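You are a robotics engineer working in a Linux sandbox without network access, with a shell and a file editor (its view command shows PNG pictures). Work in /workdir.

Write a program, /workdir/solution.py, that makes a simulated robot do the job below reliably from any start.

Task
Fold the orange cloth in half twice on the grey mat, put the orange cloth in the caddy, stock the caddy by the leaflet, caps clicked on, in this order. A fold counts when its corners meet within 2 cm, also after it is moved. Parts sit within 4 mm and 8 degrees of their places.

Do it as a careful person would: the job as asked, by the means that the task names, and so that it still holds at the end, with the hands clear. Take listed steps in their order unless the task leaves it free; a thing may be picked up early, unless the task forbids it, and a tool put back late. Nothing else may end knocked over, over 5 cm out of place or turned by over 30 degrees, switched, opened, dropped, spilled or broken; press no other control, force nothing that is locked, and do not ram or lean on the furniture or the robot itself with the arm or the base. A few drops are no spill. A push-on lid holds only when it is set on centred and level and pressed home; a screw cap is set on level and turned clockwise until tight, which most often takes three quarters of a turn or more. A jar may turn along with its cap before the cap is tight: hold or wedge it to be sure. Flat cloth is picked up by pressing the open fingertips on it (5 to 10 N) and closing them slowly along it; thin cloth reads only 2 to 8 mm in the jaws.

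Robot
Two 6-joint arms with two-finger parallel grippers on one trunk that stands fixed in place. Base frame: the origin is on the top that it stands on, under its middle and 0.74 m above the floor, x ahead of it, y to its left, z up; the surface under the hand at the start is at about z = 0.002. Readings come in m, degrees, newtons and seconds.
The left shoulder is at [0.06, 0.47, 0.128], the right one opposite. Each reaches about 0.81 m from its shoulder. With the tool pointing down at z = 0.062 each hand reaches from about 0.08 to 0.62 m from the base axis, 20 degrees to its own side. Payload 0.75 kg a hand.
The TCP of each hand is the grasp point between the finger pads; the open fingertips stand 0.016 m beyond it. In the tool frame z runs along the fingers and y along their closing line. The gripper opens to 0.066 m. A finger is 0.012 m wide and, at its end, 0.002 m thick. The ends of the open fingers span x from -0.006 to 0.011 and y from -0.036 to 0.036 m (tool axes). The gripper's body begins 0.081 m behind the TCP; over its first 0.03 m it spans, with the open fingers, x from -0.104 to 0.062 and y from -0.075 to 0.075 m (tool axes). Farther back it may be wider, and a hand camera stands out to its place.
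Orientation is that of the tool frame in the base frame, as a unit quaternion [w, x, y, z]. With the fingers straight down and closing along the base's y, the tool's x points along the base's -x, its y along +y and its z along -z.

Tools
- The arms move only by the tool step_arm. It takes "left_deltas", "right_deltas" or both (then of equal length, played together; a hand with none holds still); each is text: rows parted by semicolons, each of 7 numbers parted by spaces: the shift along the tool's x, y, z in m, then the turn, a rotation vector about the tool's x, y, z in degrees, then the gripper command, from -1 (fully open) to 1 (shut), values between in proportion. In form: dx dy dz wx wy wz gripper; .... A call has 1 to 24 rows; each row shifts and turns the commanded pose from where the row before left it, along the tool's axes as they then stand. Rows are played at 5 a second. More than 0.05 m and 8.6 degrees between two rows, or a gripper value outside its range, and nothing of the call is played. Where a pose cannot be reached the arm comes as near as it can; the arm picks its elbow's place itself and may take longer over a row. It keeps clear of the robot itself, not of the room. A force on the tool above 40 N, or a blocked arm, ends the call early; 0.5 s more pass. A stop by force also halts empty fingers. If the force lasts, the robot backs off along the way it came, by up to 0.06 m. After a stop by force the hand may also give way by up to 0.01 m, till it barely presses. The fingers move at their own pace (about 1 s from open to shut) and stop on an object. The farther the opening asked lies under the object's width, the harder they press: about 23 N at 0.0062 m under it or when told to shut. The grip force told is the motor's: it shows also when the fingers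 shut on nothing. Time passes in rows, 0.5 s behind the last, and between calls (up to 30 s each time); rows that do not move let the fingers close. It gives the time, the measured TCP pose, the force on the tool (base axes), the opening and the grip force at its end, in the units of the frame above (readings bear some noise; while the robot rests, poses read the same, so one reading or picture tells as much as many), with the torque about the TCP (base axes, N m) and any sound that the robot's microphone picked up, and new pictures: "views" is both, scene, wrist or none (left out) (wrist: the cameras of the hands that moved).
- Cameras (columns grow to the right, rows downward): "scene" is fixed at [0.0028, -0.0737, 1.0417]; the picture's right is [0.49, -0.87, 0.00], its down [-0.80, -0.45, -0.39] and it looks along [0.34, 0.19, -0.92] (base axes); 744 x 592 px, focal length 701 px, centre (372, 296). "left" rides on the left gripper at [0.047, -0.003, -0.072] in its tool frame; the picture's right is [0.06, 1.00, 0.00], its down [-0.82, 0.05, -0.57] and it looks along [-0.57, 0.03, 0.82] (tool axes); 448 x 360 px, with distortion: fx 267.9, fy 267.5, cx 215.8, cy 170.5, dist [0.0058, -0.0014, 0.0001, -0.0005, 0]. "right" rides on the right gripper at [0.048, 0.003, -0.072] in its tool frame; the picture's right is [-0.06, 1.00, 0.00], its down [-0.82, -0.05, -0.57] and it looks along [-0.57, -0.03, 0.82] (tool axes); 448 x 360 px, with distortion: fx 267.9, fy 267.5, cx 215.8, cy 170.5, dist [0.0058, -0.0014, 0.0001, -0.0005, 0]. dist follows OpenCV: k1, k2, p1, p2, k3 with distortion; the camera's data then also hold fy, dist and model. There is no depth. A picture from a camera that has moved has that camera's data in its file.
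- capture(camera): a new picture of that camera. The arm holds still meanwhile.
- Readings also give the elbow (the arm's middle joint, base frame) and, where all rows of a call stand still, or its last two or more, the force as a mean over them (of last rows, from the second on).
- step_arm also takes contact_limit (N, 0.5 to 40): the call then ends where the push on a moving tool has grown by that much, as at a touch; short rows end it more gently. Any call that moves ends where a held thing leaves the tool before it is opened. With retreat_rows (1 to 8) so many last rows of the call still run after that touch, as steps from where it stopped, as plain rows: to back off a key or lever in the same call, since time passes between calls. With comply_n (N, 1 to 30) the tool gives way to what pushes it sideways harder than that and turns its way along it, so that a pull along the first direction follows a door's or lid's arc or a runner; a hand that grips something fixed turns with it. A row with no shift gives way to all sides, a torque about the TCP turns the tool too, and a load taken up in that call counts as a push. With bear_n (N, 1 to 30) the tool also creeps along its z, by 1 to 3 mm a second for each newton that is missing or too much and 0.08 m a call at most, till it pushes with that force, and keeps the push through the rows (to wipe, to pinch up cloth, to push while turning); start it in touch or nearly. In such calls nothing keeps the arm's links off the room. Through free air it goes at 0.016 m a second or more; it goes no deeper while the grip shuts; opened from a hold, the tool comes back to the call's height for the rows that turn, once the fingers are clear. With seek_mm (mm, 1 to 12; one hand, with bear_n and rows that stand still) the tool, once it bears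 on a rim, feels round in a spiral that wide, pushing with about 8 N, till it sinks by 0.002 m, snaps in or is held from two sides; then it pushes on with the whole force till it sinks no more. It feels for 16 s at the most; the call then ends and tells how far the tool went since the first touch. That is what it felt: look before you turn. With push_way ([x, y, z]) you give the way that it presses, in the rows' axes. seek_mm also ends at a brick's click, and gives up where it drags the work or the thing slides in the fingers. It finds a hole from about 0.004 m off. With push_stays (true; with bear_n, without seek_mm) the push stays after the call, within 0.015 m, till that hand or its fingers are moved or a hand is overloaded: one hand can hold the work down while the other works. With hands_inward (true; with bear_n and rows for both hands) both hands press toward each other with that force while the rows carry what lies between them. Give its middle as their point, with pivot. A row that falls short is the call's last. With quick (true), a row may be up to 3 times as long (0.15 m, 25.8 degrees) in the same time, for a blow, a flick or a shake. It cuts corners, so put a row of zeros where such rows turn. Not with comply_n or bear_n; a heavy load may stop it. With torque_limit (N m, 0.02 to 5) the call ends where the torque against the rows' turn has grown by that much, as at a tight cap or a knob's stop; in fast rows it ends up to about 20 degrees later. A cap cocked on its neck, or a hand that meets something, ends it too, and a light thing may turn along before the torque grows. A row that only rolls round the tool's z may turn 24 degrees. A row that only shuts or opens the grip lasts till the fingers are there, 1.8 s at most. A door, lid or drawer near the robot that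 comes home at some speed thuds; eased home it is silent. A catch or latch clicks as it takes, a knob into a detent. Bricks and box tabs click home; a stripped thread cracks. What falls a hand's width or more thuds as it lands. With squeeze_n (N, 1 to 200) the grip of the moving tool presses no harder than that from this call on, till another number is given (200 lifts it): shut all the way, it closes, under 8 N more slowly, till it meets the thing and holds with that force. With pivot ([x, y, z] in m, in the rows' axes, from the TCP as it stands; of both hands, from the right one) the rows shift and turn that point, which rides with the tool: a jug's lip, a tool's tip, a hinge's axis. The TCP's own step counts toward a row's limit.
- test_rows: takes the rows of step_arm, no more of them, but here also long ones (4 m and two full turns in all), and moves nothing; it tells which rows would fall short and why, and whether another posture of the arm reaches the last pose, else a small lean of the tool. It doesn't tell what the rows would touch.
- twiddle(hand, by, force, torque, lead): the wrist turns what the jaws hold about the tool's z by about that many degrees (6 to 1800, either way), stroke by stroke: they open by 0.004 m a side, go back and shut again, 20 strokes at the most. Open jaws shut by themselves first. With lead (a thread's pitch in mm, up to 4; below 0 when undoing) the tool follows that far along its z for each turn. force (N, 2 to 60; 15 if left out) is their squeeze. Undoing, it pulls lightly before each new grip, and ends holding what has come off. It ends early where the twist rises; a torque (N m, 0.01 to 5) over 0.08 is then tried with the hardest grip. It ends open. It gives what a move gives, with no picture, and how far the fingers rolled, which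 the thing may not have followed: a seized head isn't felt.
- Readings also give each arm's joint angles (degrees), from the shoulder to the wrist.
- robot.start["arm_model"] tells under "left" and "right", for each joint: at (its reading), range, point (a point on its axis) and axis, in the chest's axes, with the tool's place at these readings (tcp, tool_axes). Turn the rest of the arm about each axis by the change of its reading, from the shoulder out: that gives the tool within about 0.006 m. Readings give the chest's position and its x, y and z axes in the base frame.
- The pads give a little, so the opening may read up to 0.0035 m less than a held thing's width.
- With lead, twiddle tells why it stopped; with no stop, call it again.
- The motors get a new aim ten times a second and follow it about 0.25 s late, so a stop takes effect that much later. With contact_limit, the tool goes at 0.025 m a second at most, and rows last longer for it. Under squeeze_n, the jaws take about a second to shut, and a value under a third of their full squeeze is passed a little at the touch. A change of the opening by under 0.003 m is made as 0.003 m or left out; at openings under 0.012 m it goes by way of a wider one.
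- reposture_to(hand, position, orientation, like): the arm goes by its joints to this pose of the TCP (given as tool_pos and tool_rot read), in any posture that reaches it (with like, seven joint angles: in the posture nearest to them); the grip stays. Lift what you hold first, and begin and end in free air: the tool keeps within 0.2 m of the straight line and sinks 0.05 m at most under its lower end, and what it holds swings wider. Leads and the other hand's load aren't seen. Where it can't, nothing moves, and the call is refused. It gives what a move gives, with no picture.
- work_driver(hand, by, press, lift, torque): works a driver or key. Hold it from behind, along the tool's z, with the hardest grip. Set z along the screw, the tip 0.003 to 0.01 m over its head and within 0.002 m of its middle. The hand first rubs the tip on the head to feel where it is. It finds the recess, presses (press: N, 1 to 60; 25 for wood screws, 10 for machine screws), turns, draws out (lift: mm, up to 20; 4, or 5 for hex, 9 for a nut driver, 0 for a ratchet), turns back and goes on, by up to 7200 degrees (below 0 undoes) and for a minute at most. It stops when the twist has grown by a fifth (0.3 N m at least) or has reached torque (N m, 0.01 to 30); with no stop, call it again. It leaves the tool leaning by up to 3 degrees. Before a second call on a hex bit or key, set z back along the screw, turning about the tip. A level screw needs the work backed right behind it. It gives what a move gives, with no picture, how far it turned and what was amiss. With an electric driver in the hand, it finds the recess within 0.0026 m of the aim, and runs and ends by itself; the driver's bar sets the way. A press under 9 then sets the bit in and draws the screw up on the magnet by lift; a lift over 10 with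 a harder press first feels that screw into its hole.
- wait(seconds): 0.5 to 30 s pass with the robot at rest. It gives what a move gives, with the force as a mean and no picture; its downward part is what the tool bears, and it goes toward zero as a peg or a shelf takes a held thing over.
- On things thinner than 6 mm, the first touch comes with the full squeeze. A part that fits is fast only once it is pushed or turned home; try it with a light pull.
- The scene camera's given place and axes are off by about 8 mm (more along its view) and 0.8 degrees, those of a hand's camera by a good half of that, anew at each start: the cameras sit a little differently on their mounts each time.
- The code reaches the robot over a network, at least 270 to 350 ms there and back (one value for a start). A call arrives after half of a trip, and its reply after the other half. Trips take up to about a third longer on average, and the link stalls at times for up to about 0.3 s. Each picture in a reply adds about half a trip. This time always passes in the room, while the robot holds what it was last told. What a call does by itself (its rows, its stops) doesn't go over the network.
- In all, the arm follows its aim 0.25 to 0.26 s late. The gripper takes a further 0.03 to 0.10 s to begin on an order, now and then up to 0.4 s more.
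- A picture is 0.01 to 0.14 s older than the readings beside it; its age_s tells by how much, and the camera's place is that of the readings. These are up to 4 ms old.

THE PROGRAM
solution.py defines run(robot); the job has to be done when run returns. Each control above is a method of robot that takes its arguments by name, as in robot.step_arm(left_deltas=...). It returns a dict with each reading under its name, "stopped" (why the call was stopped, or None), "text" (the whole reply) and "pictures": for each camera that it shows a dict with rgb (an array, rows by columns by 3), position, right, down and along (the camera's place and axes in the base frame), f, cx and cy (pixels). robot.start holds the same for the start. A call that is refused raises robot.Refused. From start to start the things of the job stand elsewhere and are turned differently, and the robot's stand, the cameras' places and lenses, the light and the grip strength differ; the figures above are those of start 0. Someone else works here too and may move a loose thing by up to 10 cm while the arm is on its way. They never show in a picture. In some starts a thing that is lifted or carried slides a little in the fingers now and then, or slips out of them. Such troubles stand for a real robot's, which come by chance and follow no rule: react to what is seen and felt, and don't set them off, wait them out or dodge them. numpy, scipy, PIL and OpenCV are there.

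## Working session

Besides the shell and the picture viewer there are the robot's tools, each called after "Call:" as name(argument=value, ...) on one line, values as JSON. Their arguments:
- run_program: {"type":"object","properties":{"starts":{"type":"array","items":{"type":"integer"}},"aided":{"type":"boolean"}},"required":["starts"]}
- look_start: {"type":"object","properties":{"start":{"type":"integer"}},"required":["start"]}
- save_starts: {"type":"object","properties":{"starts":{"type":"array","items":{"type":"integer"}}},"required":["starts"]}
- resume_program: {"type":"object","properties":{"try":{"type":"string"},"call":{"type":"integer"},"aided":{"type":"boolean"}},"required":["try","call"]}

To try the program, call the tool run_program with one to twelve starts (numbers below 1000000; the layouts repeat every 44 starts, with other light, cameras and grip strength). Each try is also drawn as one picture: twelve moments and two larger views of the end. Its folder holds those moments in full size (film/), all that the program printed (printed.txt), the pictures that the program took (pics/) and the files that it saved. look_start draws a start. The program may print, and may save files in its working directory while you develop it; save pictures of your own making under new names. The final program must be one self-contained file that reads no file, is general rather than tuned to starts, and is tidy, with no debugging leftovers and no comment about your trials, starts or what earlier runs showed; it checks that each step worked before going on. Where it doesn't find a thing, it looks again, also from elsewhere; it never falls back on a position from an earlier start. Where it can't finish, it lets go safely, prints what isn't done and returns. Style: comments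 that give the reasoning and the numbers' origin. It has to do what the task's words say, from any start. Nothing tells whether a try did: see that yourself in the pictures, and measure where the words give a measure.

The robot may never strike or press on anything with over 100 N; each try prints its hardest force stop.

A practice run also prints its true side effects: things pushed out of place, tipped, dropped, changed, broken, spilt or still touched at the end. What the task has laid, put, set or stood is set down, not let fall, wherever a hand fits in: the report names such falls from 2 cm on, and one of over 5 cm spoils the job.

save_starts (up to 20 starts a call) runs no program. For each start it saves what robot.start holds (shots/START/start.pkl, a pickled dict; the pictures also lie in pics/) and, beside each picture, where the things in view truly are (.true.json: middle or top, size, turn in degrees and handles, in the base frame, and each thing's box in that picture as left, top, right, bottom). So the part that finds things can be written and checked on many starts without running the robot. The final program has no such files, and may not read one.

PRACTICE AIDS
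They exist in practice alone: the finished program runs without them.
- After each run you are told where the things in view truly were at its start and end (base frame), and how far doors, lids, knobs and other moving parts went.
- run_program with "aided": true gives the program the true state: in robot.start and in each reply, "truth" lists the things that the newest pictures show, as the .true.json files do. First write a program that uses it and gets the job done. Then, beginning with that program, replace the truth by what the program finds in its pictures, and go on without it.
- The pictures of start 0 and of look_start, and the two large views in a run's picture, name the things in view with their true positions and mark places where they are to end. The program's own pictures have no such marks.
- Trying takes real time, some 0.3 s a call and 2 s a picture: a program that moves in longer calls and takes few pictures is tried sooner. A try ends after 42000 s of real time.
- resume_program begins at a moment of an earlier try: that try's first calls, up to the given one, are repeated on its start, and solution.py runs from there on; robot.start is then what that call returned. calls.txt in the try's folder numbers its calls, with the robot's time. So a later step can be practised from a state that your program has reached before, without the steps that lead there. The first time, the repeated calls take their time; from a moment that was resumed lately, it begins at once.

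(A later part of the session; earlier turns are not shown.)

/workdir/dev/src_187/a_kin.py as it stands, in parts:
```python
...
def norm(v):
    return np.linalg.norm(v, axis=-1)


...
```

Call:
run_program(starts=[42,43,308,309,310,311,312,313,314,315])

```text
start 42: the program ran to its end; ended at 856 s after 359 calls; force stops 0; side effects: none; picture: runs/187_start42/film.png
truly, at the start (base frame, m): orange cloth middle [0.394, -0.124, 0.018], its own corners [[0.283, -0.151, 0.003], [0.36, -0.183, 0.003], [0.472, -0.213, 0.004], [0.432, 0.017, 0.004]], 43% lying open; grey mat top [0.375, -0.145, 0.002], turned -90.0 degrees; caddy top [0.446, 0.2, 0.004], turned -90.0 degrees; white spray bottle middle [0.101, 0.244, 0.048], turned 113.0 degrees; red air blower middle [0.413, 0.43, 0.059], turned 116.0 degrees; yellow swab tube middle [0.137, 0.158, 0.039], turned 123.0 degrees; green putty pot middle [0.233, 0.136, 0.022], turned -158.0 degrees; blue bottle cap middle [0.262, 0.344, 0.015], turned 154.0 degrees; black tube cap middle [0.309, 0.417, 0.009], turned 25.0 degrees; green pot lid middle [0.151, 0.358, 0.008], turned -10.0 degrees; blue data lead middle [0.427, -0.453, 0.002]; blue data plug middle [0.403, -0.545, 0.004], turned 90.0 degrees; yellow data lead middle [0.33, -0.453, 0.002]; yellow data plug middle [0.354, -0.545, 0.004], turned 90.0 degrees; blue data plug middle [0.451, -0.545, 0.004], turned 90.0 degrees; yellow data plug middle [0.306, -0.545, 0.004], turned 90.0 degrees
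truly, at the end (base frame, m): orange cloth middle [0.447, 0.22, 0.008], its own corners [[0.391, 0.143, 0.007], [0.391, 0.148, 0.014], [0.394, 0.146, 0.014], [0.394, 0.14, 0.005]], 27% lying open; grey mat top [0.375, -0.145, 0.002], turned -90.0 degrees; caddy top [0.446, 0.201, 0.004], turned -90.0 degrees; white spray bottle middle [0.32, 0.272, 0.052], turned 155.0 degrees; red air blower middle [0.32, 0.221, 0.063], turned 68.0 degrees; yellow swab tube middle [0.32, 0.173, 0.043], turned -67.0 degrees; green putty pot middle [0.322, 0.13, 0.026], turned -128.0 degrees; blue bottle cap middle [0.32, 0.272, 0.091], turned 127.0 degrees; black tube cap middle [0.32, 0.173, 0.081], turned -40.0 degrees; green pot lid middle [0.322, 0.13, 0.048], turned -41.0 degrees; yellow data lead middle [0.33, -0.453, 0.002]; red data lead middle [0.233, -0.453, 0.002]; yellow data plug middle [0.306, -0.545, 0.004], turned 90.0 degrees; red data plug middle [0.257, -0.545, 0.004], turned 90.0 degrees; yellow data plug middle [0.354, -0.545, 0.004], turned 90.0 degrees; blue data lead middle [0.427, -0.453, 0.002]

start 43: the program ran to its end; ended at 898 s after 384 calls; force stops 0; side effects: none; picture: runs/187_start43/film.png
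truly, at the start (base frame, m): orange cloth middle [0.392, -0.141, 0.018], its own corners [[0.279, -0.16, 0.003], [0.358, -0.173, 0.003], [0.477, -0.211, 0.003], [0.403, 0.005, 0.004]], 42% lying open; grey mat top [0.375, -0.145, 0.002], turned -90.0 degrees; caddy top [0.446, 0.2, 0.004], turned -90.0 degrees; white spray bottle middle [0.223, 0.188, 0.048], turned 47.0 degrees; red air blower middle [0.084, 0.118, 0.059], turned 35.0 degrees; yellow swab tube middle [0.142, 0.227, 0.039], turned -165.0 degrees; green putty pot middle [0.14, 0.005, 0.022], turned 37.0 degrees; blue bottle cap middle [0.504, 0.341, 0.015], turned 40.0 degrees; black tube cap middle [0.412, 0.393, 0.009], turned -71.0 degrees; green pot lid middle [0.235, 0.386, 0.008], turned -16.0 degrees; teal cleaning caddy middle [0.415, 0.2, 0.017], turned -90.0 degrees; leaflet middle [0.644, 0.285, 0.133], turned -90.0 degrees
truly, at the end (base frame, m): orange cloth middle [0.446, 0.221, 0.008], its own corners [[0.393, 0.145, 0.016], [0.393, 0.145, 0.017], [0.387, 0.15, 0.005], [0.386, 0.152, 0.007]], 26% lying open; grey mat top [0.375, -0.145, 0.002], turned -90.0 degrees; red air blower middle [0.32, 0.22, 0.063], turned 67.0 degrees; yellow swab tube middle [0.322, 0.17, 0.043], turned -3.0 degrees; green putty pot middle [0.321, 0.13, 0.026], turned 17.0 degrees; black tube cap middle [0.322, 0.17, 0.081], turned -144.0 degrees; green pot lid middle [0.321, 0.13, 0.048], turned -69.0 degrees; red data lead middle [0.233, -0.453, 0.002]; yellow data lead middle [0.33, -0.453, 0.002]; red data plug middle [0.257, -0.545, 0.004], turned 90.0 degrees; yellow data plug middle [0.306, -0.545, 0.004], turned 90.0 degrees; red data plug middle [0.209, -0.545, 0.004], turned 90.0 degrees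; yellow data plug middle [0.354, -0.545, 0.004], turned 90.0 degrees; blue data lead middle [0.427, -0.453, 0.002]; blue data plug middle [0.403, -0.545, 0.004], turned 90.0 degrees; teal cleaning caddy middle [0.415, 0.2, 0.017], turned -90.0 degrees

start 308: the program ran to its end; ended at 1404 s after 414 calls; force stops 0; side effects: none; picture: runs/187_start308/film.png
truly, at the start (base frame, m): orange cloth middle [0.381, -0.173, 0.019], its own corners [[0.276, -0.209, 0.003], [0.348, -0.218, 0.003], [0.462, -0.253, 0.005], [0.412, -0.032, 0.004]], 42% lying open; grey mat top [0.375, -0.195, 0.002], turned -90.0 degrees; caddy top [0.446, 0.15, 0.004], turned -90.0 degrees; white spray bottle middle [0.246, 0.084, 0.048], turned -31.0 degrees; red air blower middle [0.496, 0.309, 0.059], turned -15.0 degrees; yellow swab tube middle [0.184, 0.092, 0.039], turned -4.0 degrees; green putty pot middle [0.306, 0.296, 0.022], turned 154.0 degrees; blue bottle cap middle [0.372, 0.416, 0.015], turned -125.0 degrees; black tube cap middle [0.277, 0.429, 0.009], turned 158.0 degrees; green pot lid middle [0.203, 0.375, 0.008], turned 68.0 degrees; teal cleaning caddy middle [0.415, 0.15, 0.017], turned -90.0 degrees; leaflet middle [0.644, 0.235, 0.133], turned -90.0 degrees
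truly, at the end (base frame, m): orange cloth middle [0.448, 0.18, 0.009], its own corners [[0.396, 0.098, 0.009], [0.398, 0.108, 0.005], [0.398, 0.108, 0.007], [0.392, 0.103, 0.007]], 27% lying open; grey mat top [0.375, -0.195, 0.002], turned -90.0 degrees; caddy top [0.444, 0.173, 0.004], turned -95.0 degrees; white spray bottle middle [0.324, 0.222, 0.04], turned -5.0 degrees; red air blower middle [0.496, 0.309, 0.059], turned -15.0 degrees; yellow swab tube middle [0.184, 0.092, 0.039], turned -4.0 degrees; green putty pot middle [0.307, 0.302, 0.022], turned 155.0 degrees; blue bottle cap middle [0.372, 0.416, 0.015], turned -125.0 degrees; black tube cap middle [0.277, 0.429, 0.009], turned 158.0 degrees; green pot lid middle [0.203, 0.375, 0.008], turned 68.0 degrees; yellow data lead middle [0.33, -0.503, 0.002]; red data lead middle [0.233, -0.503, 0.002]; yellow data plug middle [0.306, -0.595, 0.004], turned 90.0 degrees; red data plug middle [0.257, -0.595, 0.004], turned 90.0 degrees; blue data lead middle [0.427, -0.503, 0.002]; yellow data plug middle [0.354, -0.595, 0.004], turned 90.0 degrees
Not done: bottle, blue cap, blower, tube, black cap, pot, lid (the bottle is not in its place).

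start 309: the program ran to its end; ended at 782 s after 322 calls; force stops 0; side effects: none; picture: runs/187_start309/film.png
truly, at the start (base frame, m): orange cloth middle [0.406, -0.093, 0.021], its own corners [[0.305, -0.051, 0.013], [0.358, -0.102, 0.003], [0.484, -0.205, 0.005], [0.478, 0.008, 0.005]], 36% lying open; caddy top [0.422, 0.25, 0.005], turned 178.0 degrees; white spray bottle middle [0.216, 0.284, 0.048], turned -82.0 degrees; red air blower middle [0.239, 0.215, 0.059], turned -22.0 degrees; yellow swab tube middle [0.275, 0.441, 0.039], turned 132.0 degrees; green putty pot middle [0.213, 0.407, 0.022], turned -35.0 degrees; blue bottle cap middle [0.427, 0.448, 0.015], turned 16.0 degrees; black tube cap middle [0.36, 0.459, 0.009], turned 120.0 degrees; green pot lid middle [0.258, 0.507, 0.008], turned -57.0 degrees; blue data plug middle [0.403, -0.445, 0.004], turned 90.0 degrees; yellow data plug middle [0.354, -0.445, 0.004], turned 90.0 degrees; blue data plug middle [0.451, -0.445, 0.004], turned 90.0 degrees; yellow data plug middle [0.306, -0.445, 0.004], turned 90.0 degrees; blue data lead middle [0.427, -0.353, 0.002]; yellow data lead middle [0.33, -0.353, 0.002]; red data plug middle [0.257, -0.445, 0.004], turned 90.0 degrees
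truly, at the end (base frame, m): orange cloth middle [0.427, 0.265, 0.009], its own corners [[0.369, 0.19, 0.008], [0.368, 0.193, 0.01], [0.373, 0.191, 0.014], [0.373, 0.188, 0.007]], 26% lying open; grey mat top [0.375, -0.045, 0.002], turned -90.0 degrees; caddy top [0.421, 0.249, 0.005], turned 178.0 degrees; white spray bottle middle [0.495, 0.373, 0.052], turned -72.0 degrees; red air blower middle [0.443, 0.375, 0.063], turned 18.0 degrees; yellow swab tube middle [0.395, 0.376, 0.043], turned 133.0 degrees; green putty pot middle [0.355, 0.377, 0.026], turned -19.0 degrees; blue bottle cap middle [0.495, 0.373, 0.091], turned 91.0 degrees; black tube cap middle [0.395, 0.376, 0.081], turned 45.0 degrees; green pot lid middle [0.355, 0.377, 0.048], turned -67.0 degrees; yellow data plug middle [0.306, -0.445, 0.004], turned 90.0 degrees; red data plug middle [0.257, -0.445, 0.004], turned 90.0 degrees; yellow data plug middle [0.354, -0.445, 0.004], turned 90.0 degrees; red data plug middle [0.209, -0.445, 0.004], turned 90.0 degrees; yellow data lead middle [0.33, -0.353, 0.002]; red data lead middle [0.233, -0.353, 0.002]

start 310: the program ran to its end; ended at 865 s after 343 calls; force stops 0; side effects: none; picture: runs/187_start310/film.png
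truly, at the start (base frame, m): orange cloth middle [0.379, -0.15, 0.021], its own corners [[0.29, -0.101, 0.022], [0.33, -0.17, 0.003], [0.401, -0.257, 0.003], [0.48, -0.06, 0.021]], 28% lying open; grey mat top [0.375, -0.145, 0.002], turned -90.0 degrees; caddy top [0.424, 0.152, 0.005], turned -180.0 degrees; white spray bottle middle [0.282, 0.415, 0.048], turned -4.0 degrees; red air blower middle [0.268, 0.318, 0.059], turned -8.0 degrees; yellow swab tube middle [0.219, 0.145, 0.039], turned -26.0 degrees; green putty pot middle [0.115, 0.179, 0.022], turned -58.0 degrees; blue bottle cap middle [0.449, 0.357, 0.015], turned -175.0 degrees; black tube cap middle [0.487, 0.46, 0.009], turned 41.0 degrees; green pot lid middle [0.197, 0.28, 0.008], turned 8.0 degrees; teal cleaning caddy middle [0.424, 0.183, 0.018], turned -180.0 degrees; leaflet middle [0.643, 0.285, 0.133], turned -90.0 degrees
truly, at the end (base frame, m): orange cloth middle [0.425, 0.165, 0.009], its own corners [[0.374, 0.086, 0.012], [0.371, 0.087, 0.017], [0.381, 0.086, 0.016], [0.376, 0.087, 0.01]], 26% lying open; grey mat top [0.375, -0.145, 0.002], turned -90.0 degrees; caddy top [0.424, 0.152, 0.005], turned -180.0 degrees; white spray bottle middle [0.492, 0.279, 0.052], turned -35.0 degrees; red air blower middle [0.44, 0.279, 0.063], turned 11.0 degrees; yellow swab tube middle [0.392, 0.279, 0.043], turned 44.0 degrees; green putty pot middle [0.352, 0.278, 0.026], turned 20.0 degrees; blue bottle cap middle [0.492, 0.279, 0.091], turned 85.0 degrees; black tube cap middle [0.392, 0.279, 0.081], turned 71.0 degrees; green pot lid middle [0.352, 0.278, 0.048], turned 59.0 degrees; yellow data lead middle [0.33, -0.453, 0.002]; red data lead middle [0.233, -0.453, 0.002];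 yellow data plug middle [0.306, -0.545, 0.004], turned 90.0 degrees; red data plug middle [0.257, -0.545, 0.004], turned 90.0 degrees; yellow data plug middle [0.354, -0.545, 0.004], turned 90.0 degrees; blue data lead middle [0.427, -0.453, 0.002]

start 311: the program ran to its end; ended at 894 s after 368 calls; force stops 0; side effects: none; picture: runs/187_start311/film.png
truly, at the start (base frame, m): orange cloth middle [0.403, -0.126, 0.019], its own corners [[0.294, -0.099, 0.003], [0.356, -0.157, 0.003], [0.468, -0.224, 0.005], [0.468, -0.012, 0.004]], 37% lying open; grey mat top [0.375, -0.145, 0.002], turned -90.0 degrees; caddy top [0.446, 0.2, 0.004], turned -90.0 degrees; white spray bottle middle [0.4, 0.433, 0.048], turned 146.0 degrees; red air blower middle [0.142, 0.165, 0.059], turned -32.0 degrees; yellow swab tube middle [0.227, 0.153, 0.039], turned -153.0 degrees; green putty pot middle [0.025, 0.302, 0.022], turned -145.0 degrees; blue bottle cap middle [0.314, 0.337, 0.015], turned 52.0 degrees; black tube cap middle [0.206, 0.402, 0.009], turned -45.0 degrees; teal cleaning caddy middle [0.415, 0.2, 0.017], turned -90.0 degrees; leaflet middle [0.644, 0.285, 0.133], turned -90.0 degrees
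truly, at the end (base frame, m): orange cloth middle [0.449, 0.216, 0.008], its own corners [[0.402, 0.136, 0.007], [0.406, 0.15, 0.013], [0.402, 0.137, 0.014], [0.405, 0.136, 0.005]], 26% lying open; grey mat top [0.375, -0.145, 0.002], turned -90.0 degrees; caddy top [0.444, 0.201, 0.004], turned -90.0 degrees; green putty pot middle [0.317, 0.132, 0.026], turned -106.0 degrees; black tube cap middle [0.317, 0.174, 0.081], turned -77.0 degrees; green pot lid middle [0.317, 0.132, 0.048], turned 20.0 degrees; red data lead middle [0.233, -0.453, 0.002]; yellow data lead middle [0.33, -0.453, 0.002]; red data plug middle [0.257, -0.545, 0.004], turned 90.0 degrees; yellow data plug middle [0.306, -0.545, 0.004], turned 90.0 degrees; red data plug middle [0.209, -0.545, 0.004], turned 90.0 degrees; yellow data plug middle [0.354, -0.545, 0.004], turned 90.0 degrees; blue data lead middle [0.427, -0.453, 0.002]; blue data plug middle [0.403, -0.545, 0.004], turned 90.0 degrees; teal cleaning caddy middle [0.413, 0.201, 0.017], turned -90.0 degrees; blue data plug middle [0.451, -0.545, 0.004], turned 90.0 degrees

start 312: the program ran to its end; ended at 993 s after 447 calls; force stops 0; side effects: none; picture: runs/187_start312/film.png
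truly, at the start (base frame, m): orange cloth middle [0.421, -0.167, 0.018], its own corners [[0.313, -0.2, 0.003], [0.39, -0.211, 0.003], [0.505, -0.234, 0.003], [0.436, -0.023, 0.004]], 40% lying open; caddy top [0.446, 0.2, 0.004], turned -90.0 degrees; white spray bottle middle [0.431, 0.341, 0.048], turned -5.0 degrees; red air blower middle [0.281, 0.462, 0.059], turned -89.0 degrees; yellow swab tube middle [0.182, 0.332, 0.039], turned 141.0 degrees; green putty pot middle [0.23, 0.213, 0.022], turned 122.0 degrees; blue bottle cap middle [0.486, 0.443, 0.015], turned 138.0 degrees; black tube cap middle [0.367, 0.422, 0.009], turned -102.0 degrees; green pot lid middle [0.192, 0.132, 0.008], turned 8.0 degrees; teal cleaning caddy middle [0.415, 0.2, 0.017], turned -90.0 degrees; leaflet middle [0.644, 0.285, 0.133], turned -90.0 degrees
truly, at the end (base frame, m): orange cloth middle [0.446, 0.218, 0.008], its own corners [[0.395, 0.137, 0.01], [0.399, 0.136, 0.015], [0.392, 0.143, 0.005], [0.391, 0.144, 0.009]], 26% lying open; grey mat top [0.375, -0.145, 0.002], turned -90.0 degrees; caddy top [0.446, 0.2, 0.004], turned -90.0 degrees; white spray bottle middle [0.321, 0.27, 0.052], turned 6.0 degrees; red air blower middle [0.32, 0.22, 0.063], turned -141.0 degrees; yellow swab tube middle [0.321, 0.17, 0.043], turned -86.0 degrees; green putty pot middle [0.321, 0.13, 0.026], turned 59.0 degrees; blue bottle cap middle [0.321, 0.27, 0.091], turned 102.0 degrees; black tube cap middle [0.321, 0.17, 0.081], turned 170.0 degrees; green pot lid middle [0.321, 0.13, 0.048], turned -6.0 degrees; red data lead middle [0.233, -0.453, 0.002]; yellow data lead middle [0.33, -0.453, 0.002]; red data plug middle [0.257, -0.545, 0.004], turned 90.0 degrees;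 yellow data plug middle [0.306, -0.545, 0.004], turned 90.0 degrees; yellow data plug middle [0.354, -0.545, 0.004], turned 90.0 degrees; blue data lead middle [0.427, -0.453, 0.002]

start 313: the program ran to its end; ended at 774 s after 335 calls; force stops 0; side effects: none; picture: runs/187_start313/film.png
truly, at the start (base frame, m): orange cloth middle [0.409, -0.186, 0.019], its own corners [[0.304, -0.223, 0.003], [0.385, -0.245, 0.003], [0.477, -0.261, 0.003], [0.405, -0.045, 0.004]], 36% lying open; grey mat top [0.375, -0.195, 0.002], turned -90.0 degrees; caddy top [0.446, 0.15, 0.004], turned -90.0 degrees; white spray bottle middle [0.244, 0.242, 0.048], turned 36.0 degrees; red air blower middle [0.126, 0.255, 0.059], turned 9.0 degrees; yellow swab tube middle [0.368, 0.372, 0.039], turned 106.0 degrees; green putty pot middle [0.124, -0.021, 0.022], turned -134.0 degrees; blue bottle cap middle [0.388, 0.309, 0.015], turned 91.0 degrees; black tube cap middle [0.239, 0.339, 0.009], turned 135.0 degrees; green pot lid middle [0.335, 0.313, 0.008], turned 176.0 degrees; teal cleaning caddy middle [0.415, 0.15, 0.017], turned -90.0 degrees; leaflet middle [0.644, 0.235, 0.133], turned -90.0 degrees
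truly, at the end (base frame, m): orange cloth middle [0.443, 0.173, 0.008], its own corners [[0.38, 0.102, 0.011], [0.385, 0.101, 0.011], [0.38, 0.106, 0.005], [0.378, 0.107, 0.007]], 27% lying open; grey mat top [0.375, -0.195, 0.002], turned -90.0 degrees; caddy top [0.446, 0.15, 0.004], turned -90.0 degrees; white spray bottle middle [0.321, 0.221, 0.052], turned 42.0 degrees; red air blower middle [0.32, 0.169, 0.063], turned 31.0 degrees; yellow swab tube middle [0.32, 0.12, 0.043], turned -151.0 degrees; green putty pot middle [0.321, 0.08, 0.026], turned 153.0 degrees; blue bottle cap middle [0.321, 0.221, 0.091], turned 85.0 degrees; black tube cap middle [0.32, 0.12, 0.081], turned 85.0 degrees; green pot lid middle [0.321, 0.08, 0.048], turned 159.0 degrees; red data lead middle [0.233, -0.503, 0.002]; yellow data lead middle [0.33, -0.503, 0.002]; yellow data plug middle [0.306, -0.595, 0.004], turned 90.0 degrees; blue data lead middle [0.427, -0.503, 0.002]; yellow data plug middle [0.354, -0.595, 0.004], turned 90.0 degrees; blue data plug middle [0.403, -0.595, 0.004], turned 90.0 degrees

start 314: the program ran to its end; ended at 917 s after 374 calls; force stops 0; side effects: none; picture: runs/187_start314/film.png
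truly, at the start (base frame, m): orange cloth middle [0.42, -0.181, 0.022], its own corners [[0.317, -0.162, 0.005], [0.371, -0.217, 0.003], [0.516, -0.264, 0.003], [0.473, -0.078, 0.012]], 29% lying open; grey mat top [0.375, -0.145, 0.002], turned -90.0 degrees; caddy top [0.446, 0.2, 0.004], turned -90.0 degrees; white spray bottle middle [0.336, 0.458, 0.048], turned -20.0 degrees; red air blower middle [0.099, 0.003, 0.059], turned 16.0 degrees; yellow swab tube middle [0.244, 0.17, 0.039], turned -6.0 degrees; green putty pot middle [0.26, 0.397, 0.022], turned -80.0 degrees; blue bottle cap middle [0.395, 0.348, 0.015], turned -147.0 degrees; black tube cap middle [0.32, 0.375, 0.009], turned 156.0 degrees; green pot lid middle [0.157, 0.254, 0.008], turned 107.0 degrees; teal cleaning caddy middle [0.415, 0.2, 0.017], turned -90.0 degrees; leaflet middle [0.644, 0.285, 0.133], turned -90.0 degrees
truly, at the end (base frame, m): orange cloth middle [0.443, 0.224, 0.009], its own corners [[0.382, 0.157, 0.006], [0.381, 0.158, 0.007], [0.381, 0.15, 0.01], [0.385, 0.152, 0.018]], 26% lying open; grey mat top [0.375, -0.145, 0.002], turned -90.0 degrees; caddy top [0.446, 0.2, 0.004], turned -90.0 degrees; white spray bottle middle [0.321, 0.272, 0.052], turned -55.0 degrees; red air blower middle [0.321, 0.22, 0.063], turned 2.0 degrees; yellow swab tube middle [0.319, 0.173, 0.043], turned -175.0 degrees; green putty pot middle [0.32, 0.13, 0.026], turned -123.0 degrees; blue bottle cap middle [0.321, 0.272, 0.091], turned -107.0 degrees; black tube cap middle [0.319, 0.173, 0.081], turned 116.0 degrees; green pot lid middle [0.32, 0.13, 0.048], turned 90.0 degrees; yellow data lead middle [0.33, -0.453, 0.002]; red data lead middle [0.233, -0.453, 0.002]; yellow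 data plug middle [0.306, -0.545, 0.004], turned 90.0 degrees; red data plug middle [0.257, -0.545, 0.004], turned 90.0 degrees; yellow data plug middle [0.354, -0.545, 0.004], turned 90.0 degrees; blue data lead middle [0.427, -0.453, 0.002]

start 315: the program ran to its end; ended at 985 s after 414 calls; force stops 0; side effects: none; picture: runs/187_start315/film.png
truly, at the start (base frame, m): orange cloth middle [0.429, -0.137, 0.02], its own corners [[0.321, -0.098, 0.007], [0.382, -0.161, 0.003], [0.505, -0.222, 0.003], [0.495, -0.025, 0.004]], 34% lying open; grey mat top [0.375, -0.195, 0.002], turned -90.0 degrees; caddy top [0.446, 0.15, 0.004], turned -90.0 degrees; white spray bottle middle [0.321, 0.346, 0.048], turned 127.0 degrees; red air blower middle [0.127, 0.036, 0.059], turned -154.0 degrees; yellow swab tube middle [0.129, 0.275, 0.039], turned 77.0 degrees; green putty pot middle [0.221, 0.163, 0.022], turned 175.0 degrees; blue bottle cap middle [0.509, 0.346, 0.015], turned 110.0 degrees; black tube cap middle [0.422, 0.383, 0.009], turned -136.0 degrees; green pot lid middle [0.205, 0.223, 0.008], turned -173.0 degrees; teal cleaning caddy middle [0.415, 0.15, 0.017], turned -90.0 degrees; leaflet middle [0.644, 0.235, 0.133], turned -90.0 degrees
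truly, at the end (base frame, m): orange cloth middle [0.442, 0.174, 0.009], its own corners [[0.37, 0.111, 0.015], [0.382, 0.103, 0.015], [0.378, 0.112, 0.005], [0.378, 0.111, 0.011]], 26% lying open; grey mat top [0.375, -0.195, 0.002], turned -90.0 degrees; caddy top [0.446, 0.15, 0.004], turned -90.0 degrees; white spray bottle middle [0.32, 0.22, 0.052], turned 110.0 degrees; red air blower middle [0.32, 0.169, 0.063], turned 179.0 degrees; yellow swab tube middle [0.322, 0.121, 0.043], turned -126.0 degrees; green putty pot middle [0.322, 0.08, 0.026], turned 162.0 degrees; blue bottle cap middle [0.32, 0.22, 0.091], turned -121.0 degrees; black tube cap middle [0.322, 0.121, 0.081], turned 153.0 degrees; green pot lid middle [0.322, 0.08, 0.048], turned 171.0 degrees; yellow data lead middle [0.33, -0.503, 0.002]; red data lead middle [0.233, -0.503, 0.002]; yellow data plug middle [0.306, -0.595, 0.004], turned 90.0 degrees; blue data lead middle [0.427, -0.503, 0.002]; red data plug middle [0.257, -0.595, 0.004], turned 90.0 degrees; yellow data plug middle [0.354, -0.595, 0.004], turned 90.0 degrees
```

```bash
cd /workdir && python - <<'E'
import numpy as np, itertools
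C={42:[[0.391, 0.143, 0.007], [0.391, 0.148, 0.014], [0.394, 0.146, 0.014], [0.394, 0.14, 0.005]],
43:[[0.393, 0.145, 0.016], [0.393, 0.145, 0.017], [0.387, 0.15, 0.005], [0.386, 0.152, 0.007]],
308:[[0.396, 0.098, 0.009], [0.398, 0.108, 0.005], [0.398, 0.108, 0.007], [0.392, 0.103, 0.007]],
309:[[0.369, 0.19, 0.008], [0.368, 0.193, 0.01], [0.373, 0.191, 0.014], [0.373, 0.188, 0.007]],
310:[[0.374, 0.086, 0.012], [0.371, 0.087, 0.017], [0.381, 0.086, 0.016], [0.376, 0.087, 0.01]],
311:[[0.402, 0.136, 0.007], [0.406, 0.15, 0.013], [0.402, 0.137, 0.014], [0.405, 0.136, 0.005]],
312:[[0.395, 0.137, 0.01], [0.399, 0.136, 0.015], [0.392, 0.143, 0.005], [0.391, 0.144, 0.009]],
313:[[0.38, 0.102, 0.011], [0.385, 0.101, 0.011], [0.38, 0.106, 0.005], [0.378, 0.107, 0.007]],
314:[[0.382, 0.157, 0.006], [0.381, 0.158, 0.007], [0.381, 0.15, 0.01], [0.385, 0.152, 0.018]],
315:[[0.37, 0.111, 0.015], [0.382, 0.103, 0.015], [0.378, 0.112, 0.005], [0.378, 0.111, 0.011]]}
for s,c in C.items():
    c=np.array(c);print(s,round(max(np.linalg.norm(a-b) for a,b in itertools.combinations(c,2))*1e3,1),end='; ')
E
echo; ls runs/187_start308; cat runs/187_start308/printed.txt; ls runs/187_start308/pics | grep png | tr '\n' ' ' | cut -c1-2500
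```

```text
42 12.4; 43 14.3; 308 11.0; 309 7.7; 310 10.1; 311 16.2; 312 14.1; 313 10.0; 314 13.3; 315 14.4; 
calls.txt
film
film.png
pics
printed.txt
solution.py
Not done: bottle, blue cap, blower, tube, black cap, pot, lid (the bottle is not in its place).
000_left.png 000_right.png 000_scene.png 002_left.png 002_right.png 003_left.png 003_right.png 005_left.png 005_right.png 006_left.png 006_right.png 010_left.png 010_right.png 011_left.png 011_right.png 012_right.png 014_right.png 015_right.png 017_right.png 018_right.png 022_right.png 023_right.png 026_left.png 028_left.png 029_left.png 031_left.png 032_left.png 034_left.png 035_left.png 038_left.png 038_right.png 040_right.png 041_right.png 043_left.png 043_right.png 065_left.png 065_right.png 067_right.png 068_right.png 072_left.png 072_right.png 095_left.png 095_right.png 096_right.png 098_right.png 099_left.png 099_right.png 110_left.png 110_right.png 111_right.png 112_right.png 143_left.png 143_right.png 144_right.png 145_right.png 147_left.png 147_right.png 165_left.png 165_right.png 166_right.png 167_right.png 171_left.png 207_right.png 222_right.png 230_right.png 232_left.png 232_right.png 234_right.png 235_right.png 237_left.png 255_left.png 255_right.png 256_left.png 257_left.png 259_left.png 260_left.png 261_left.png 262_left.png 263_left.png 264_left.png 266_left.png 267_left.png 269_left.png 270_left.png 271_left.png 272_left.png 273_left.png 274_left.png 276_left.png 277_left.png 281_left.png 282_left.png 283_left.png 284_left.png 305_left.png 306_left.png 307_left.png 308_left.png 314_left.png 315_left.png 316_left.png 318_left.png 319_left.png 320_left.png 321_left.png 322_left.png 323_left.png 324_left.png 325_left.png 327_left.png 329_left.png 330_left.png 331_left.png 332_left.png 333_left.png 334_left.png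 335_left.png 337_left.png 339_left.png 340_left.png 341_left.png 342_left.png 343_left.png 344_left.png 345_left.png 346_left.png 348_left.png 349_left.png 350_left.png 352_left.png 353_left.png 354_left.png 355_left.png 356_left.png 357_left.png 360_left.png 361_left.png 362_left.png 363_left.png 364_left.png 365_left.png 366_left.png 367_left.png 369_left.png 370_left.png 372_left.png 373_left.png 374_left.png 375_left.png 376_left.png 377_left.png 378_left.png 379_left.png 380_left.png 382_left.png 383_left.png 384_left.png 385_left.png 386_left.png 387_left.png 389_left.png 390_left.png 391_left.png 392_left.png 393_left.png 394_left.png 395_left.png 397_left.png 399_left.png 400_left.png 401_left.png 402_left.png 403_left.png 404_left.png 405_left.png 406_left.png 407_left.png 409_left.png 410_left.png 411_left.png 412_left.png 413_left.png 414_left.png 415_left.png 416_left.png 418_left.png 419_left.png 420_left.png 421_left.png
```

View /workdir/runs/187_start308/film.png

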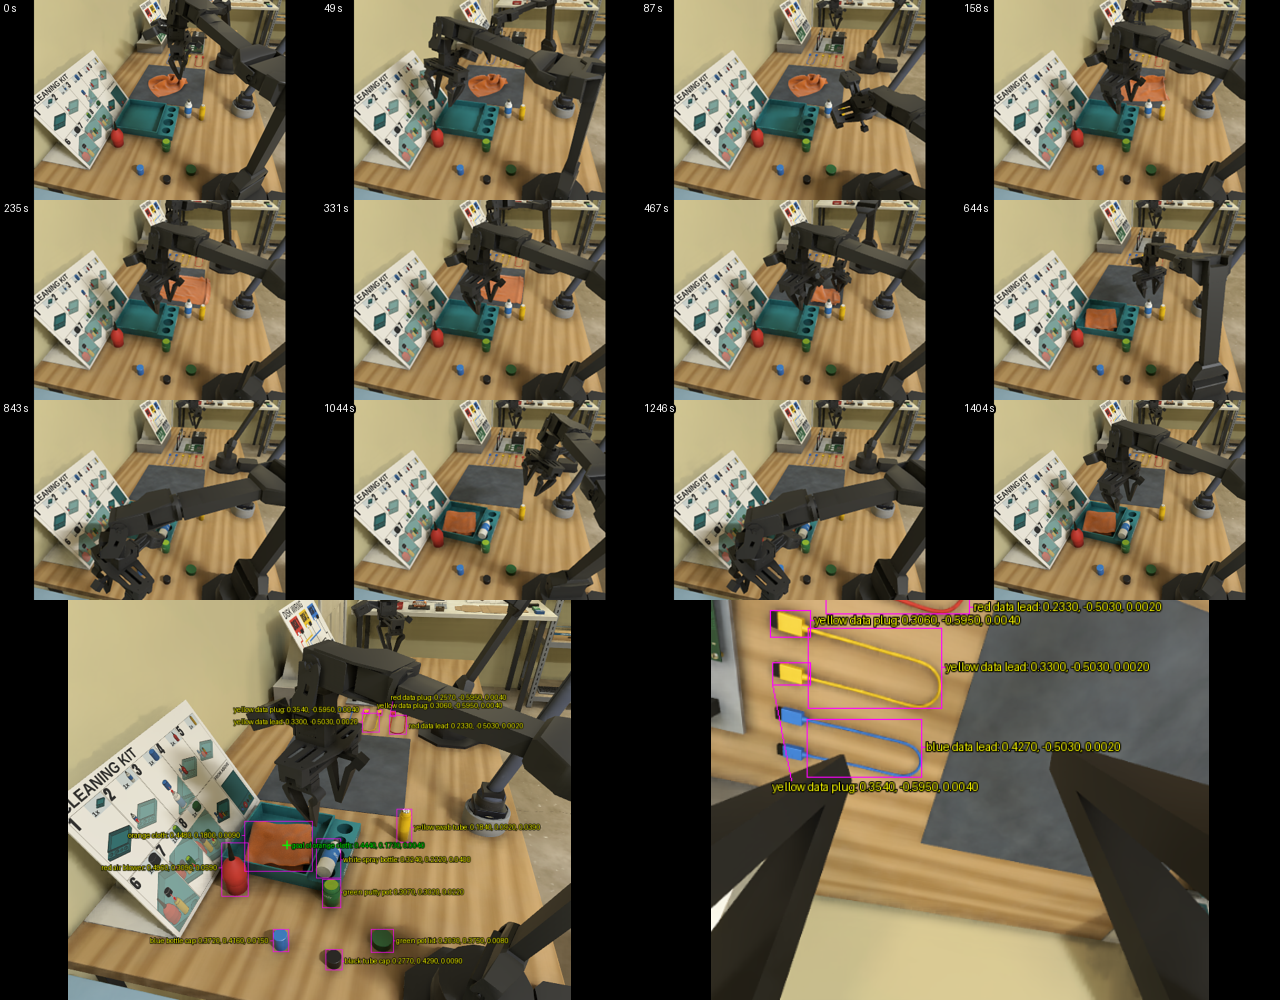

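View /workdir/runs/187_start311/film.png

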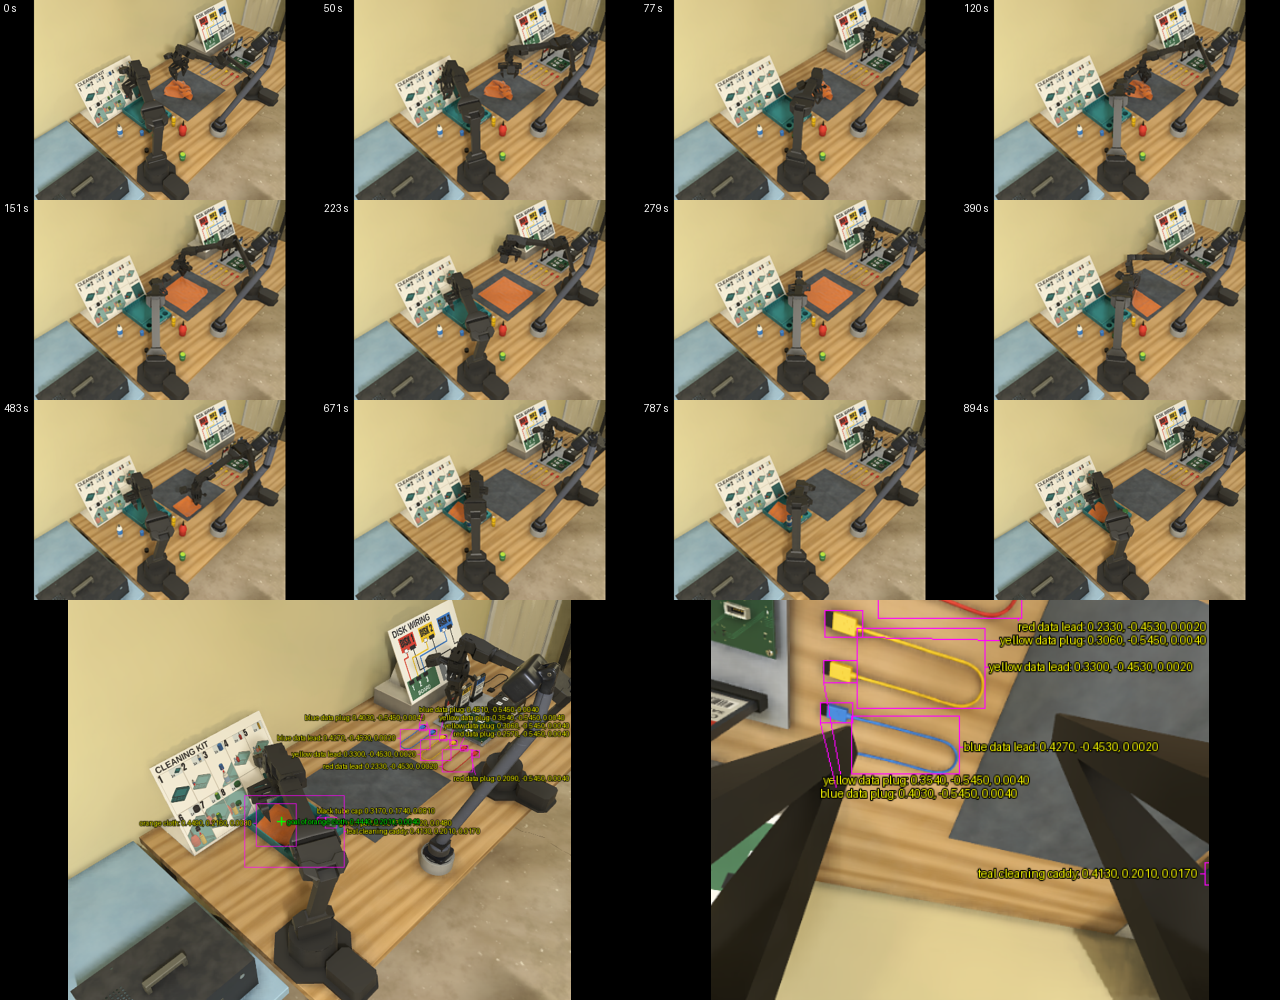

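View /workdir/runs/187_start43/film.png

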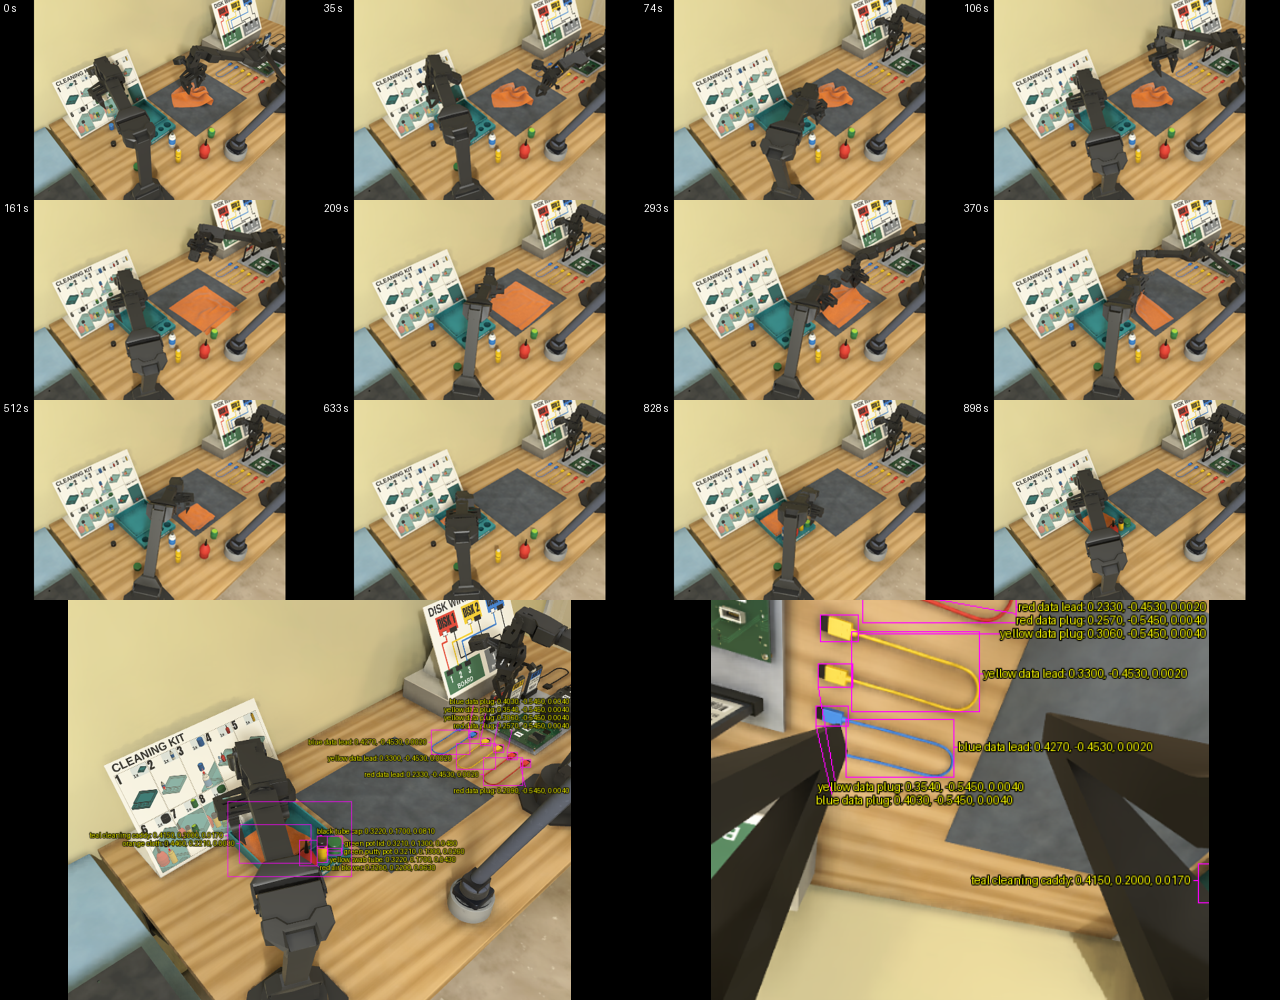

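```bash
cd /workdir && python - <<'E'
import glob,cv2,numpy as np
rows=[]
for s in (311,43):
    f=sorted(glob.glob(f'runs/187_start{s}/pics/*_left.png'))
    pick=[f[-1],f[-2],f[-3]]
    rows.append(np.hstack([cv2.imread(p) for p in pick]))
cv2.imwrite('dev/v/b.png',np.vstack(rows))
f=[p for p in sorted(glob.glob('runs/187_start308/pics/*_left.png')) if 272<=int(p.split('/')[-1][:3])<=321]
ims=[]
for p in f:
    im=cv2.resize(cv2.imread(p),None,fx=.75,fy=.75);cv2.putText(im,p.split('/')[-1][:3],(4,18),0,.6,(255,255,255),2);ims.append(im)
while len(ims)%5: ims.append(ims[0]*0)
cv2.imwrite('dev/v/a.png',np.vstack([np.hstack(ims[i:i+5]) for i in range(0,len(ims),5)]))
E
sed -n 268,318p runs/187_start308/calls.txt | cut -c1-150
```

```text
268 704.5 s step_arm
269 707.4 s step_arm
270 712.3 s step_arm
271 717.1 s step_arm
272 721.9 s step_arm
273 726.7 s step_arm
274 731.5 s step_arm
275 734.4 s step_arm
276 737.6 s step_arm
277 741.2 s step_arm
278 744.0 s step_arm
279 746.7 s step_arm
280 754.6 s step_arm
281 755.9 s step_arm
282 760.2 s step_arm
283 765.8 s step_arm
284 768.2 s step_arm
285 773.1 s step_arm
286 777.3 s step_arm
287 780.0 s step_arm
288 782.8 s step_arm
289 794.5 s step_arm
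290 798.1 s step_arm
291 802.4 s step_arm
292 808.0 s step_arm
293 810.4 s step_arm
294 815.2 s step_arm
295 819.5 s step_arm
296 822.1 s step_arm
297 824.9 s step_arm
298 843.1 s step_arm
299 848.0 s step_arm
300 852.8 s step_arm
301 857.6 s step_arm
302 863.9 s step_arm
303 865.8 s step_arm
304 868.6 s step_arm
305 871.9 s step_arm
306 875.3 s step_arm
307 878.1 s step_arm
308 880.7 s step_arm
309 888.6 s step_arm
310 890.0 s step_arm
311 894.2 s step_arm
312 899.8 s step_arm
313 902.3 s step_arm
314 907.1 s step_arm
315 911.4 s step_arm
316 914.2 s step_arm
317 917.1 s step_arm
318 929.0 s step_arm
```

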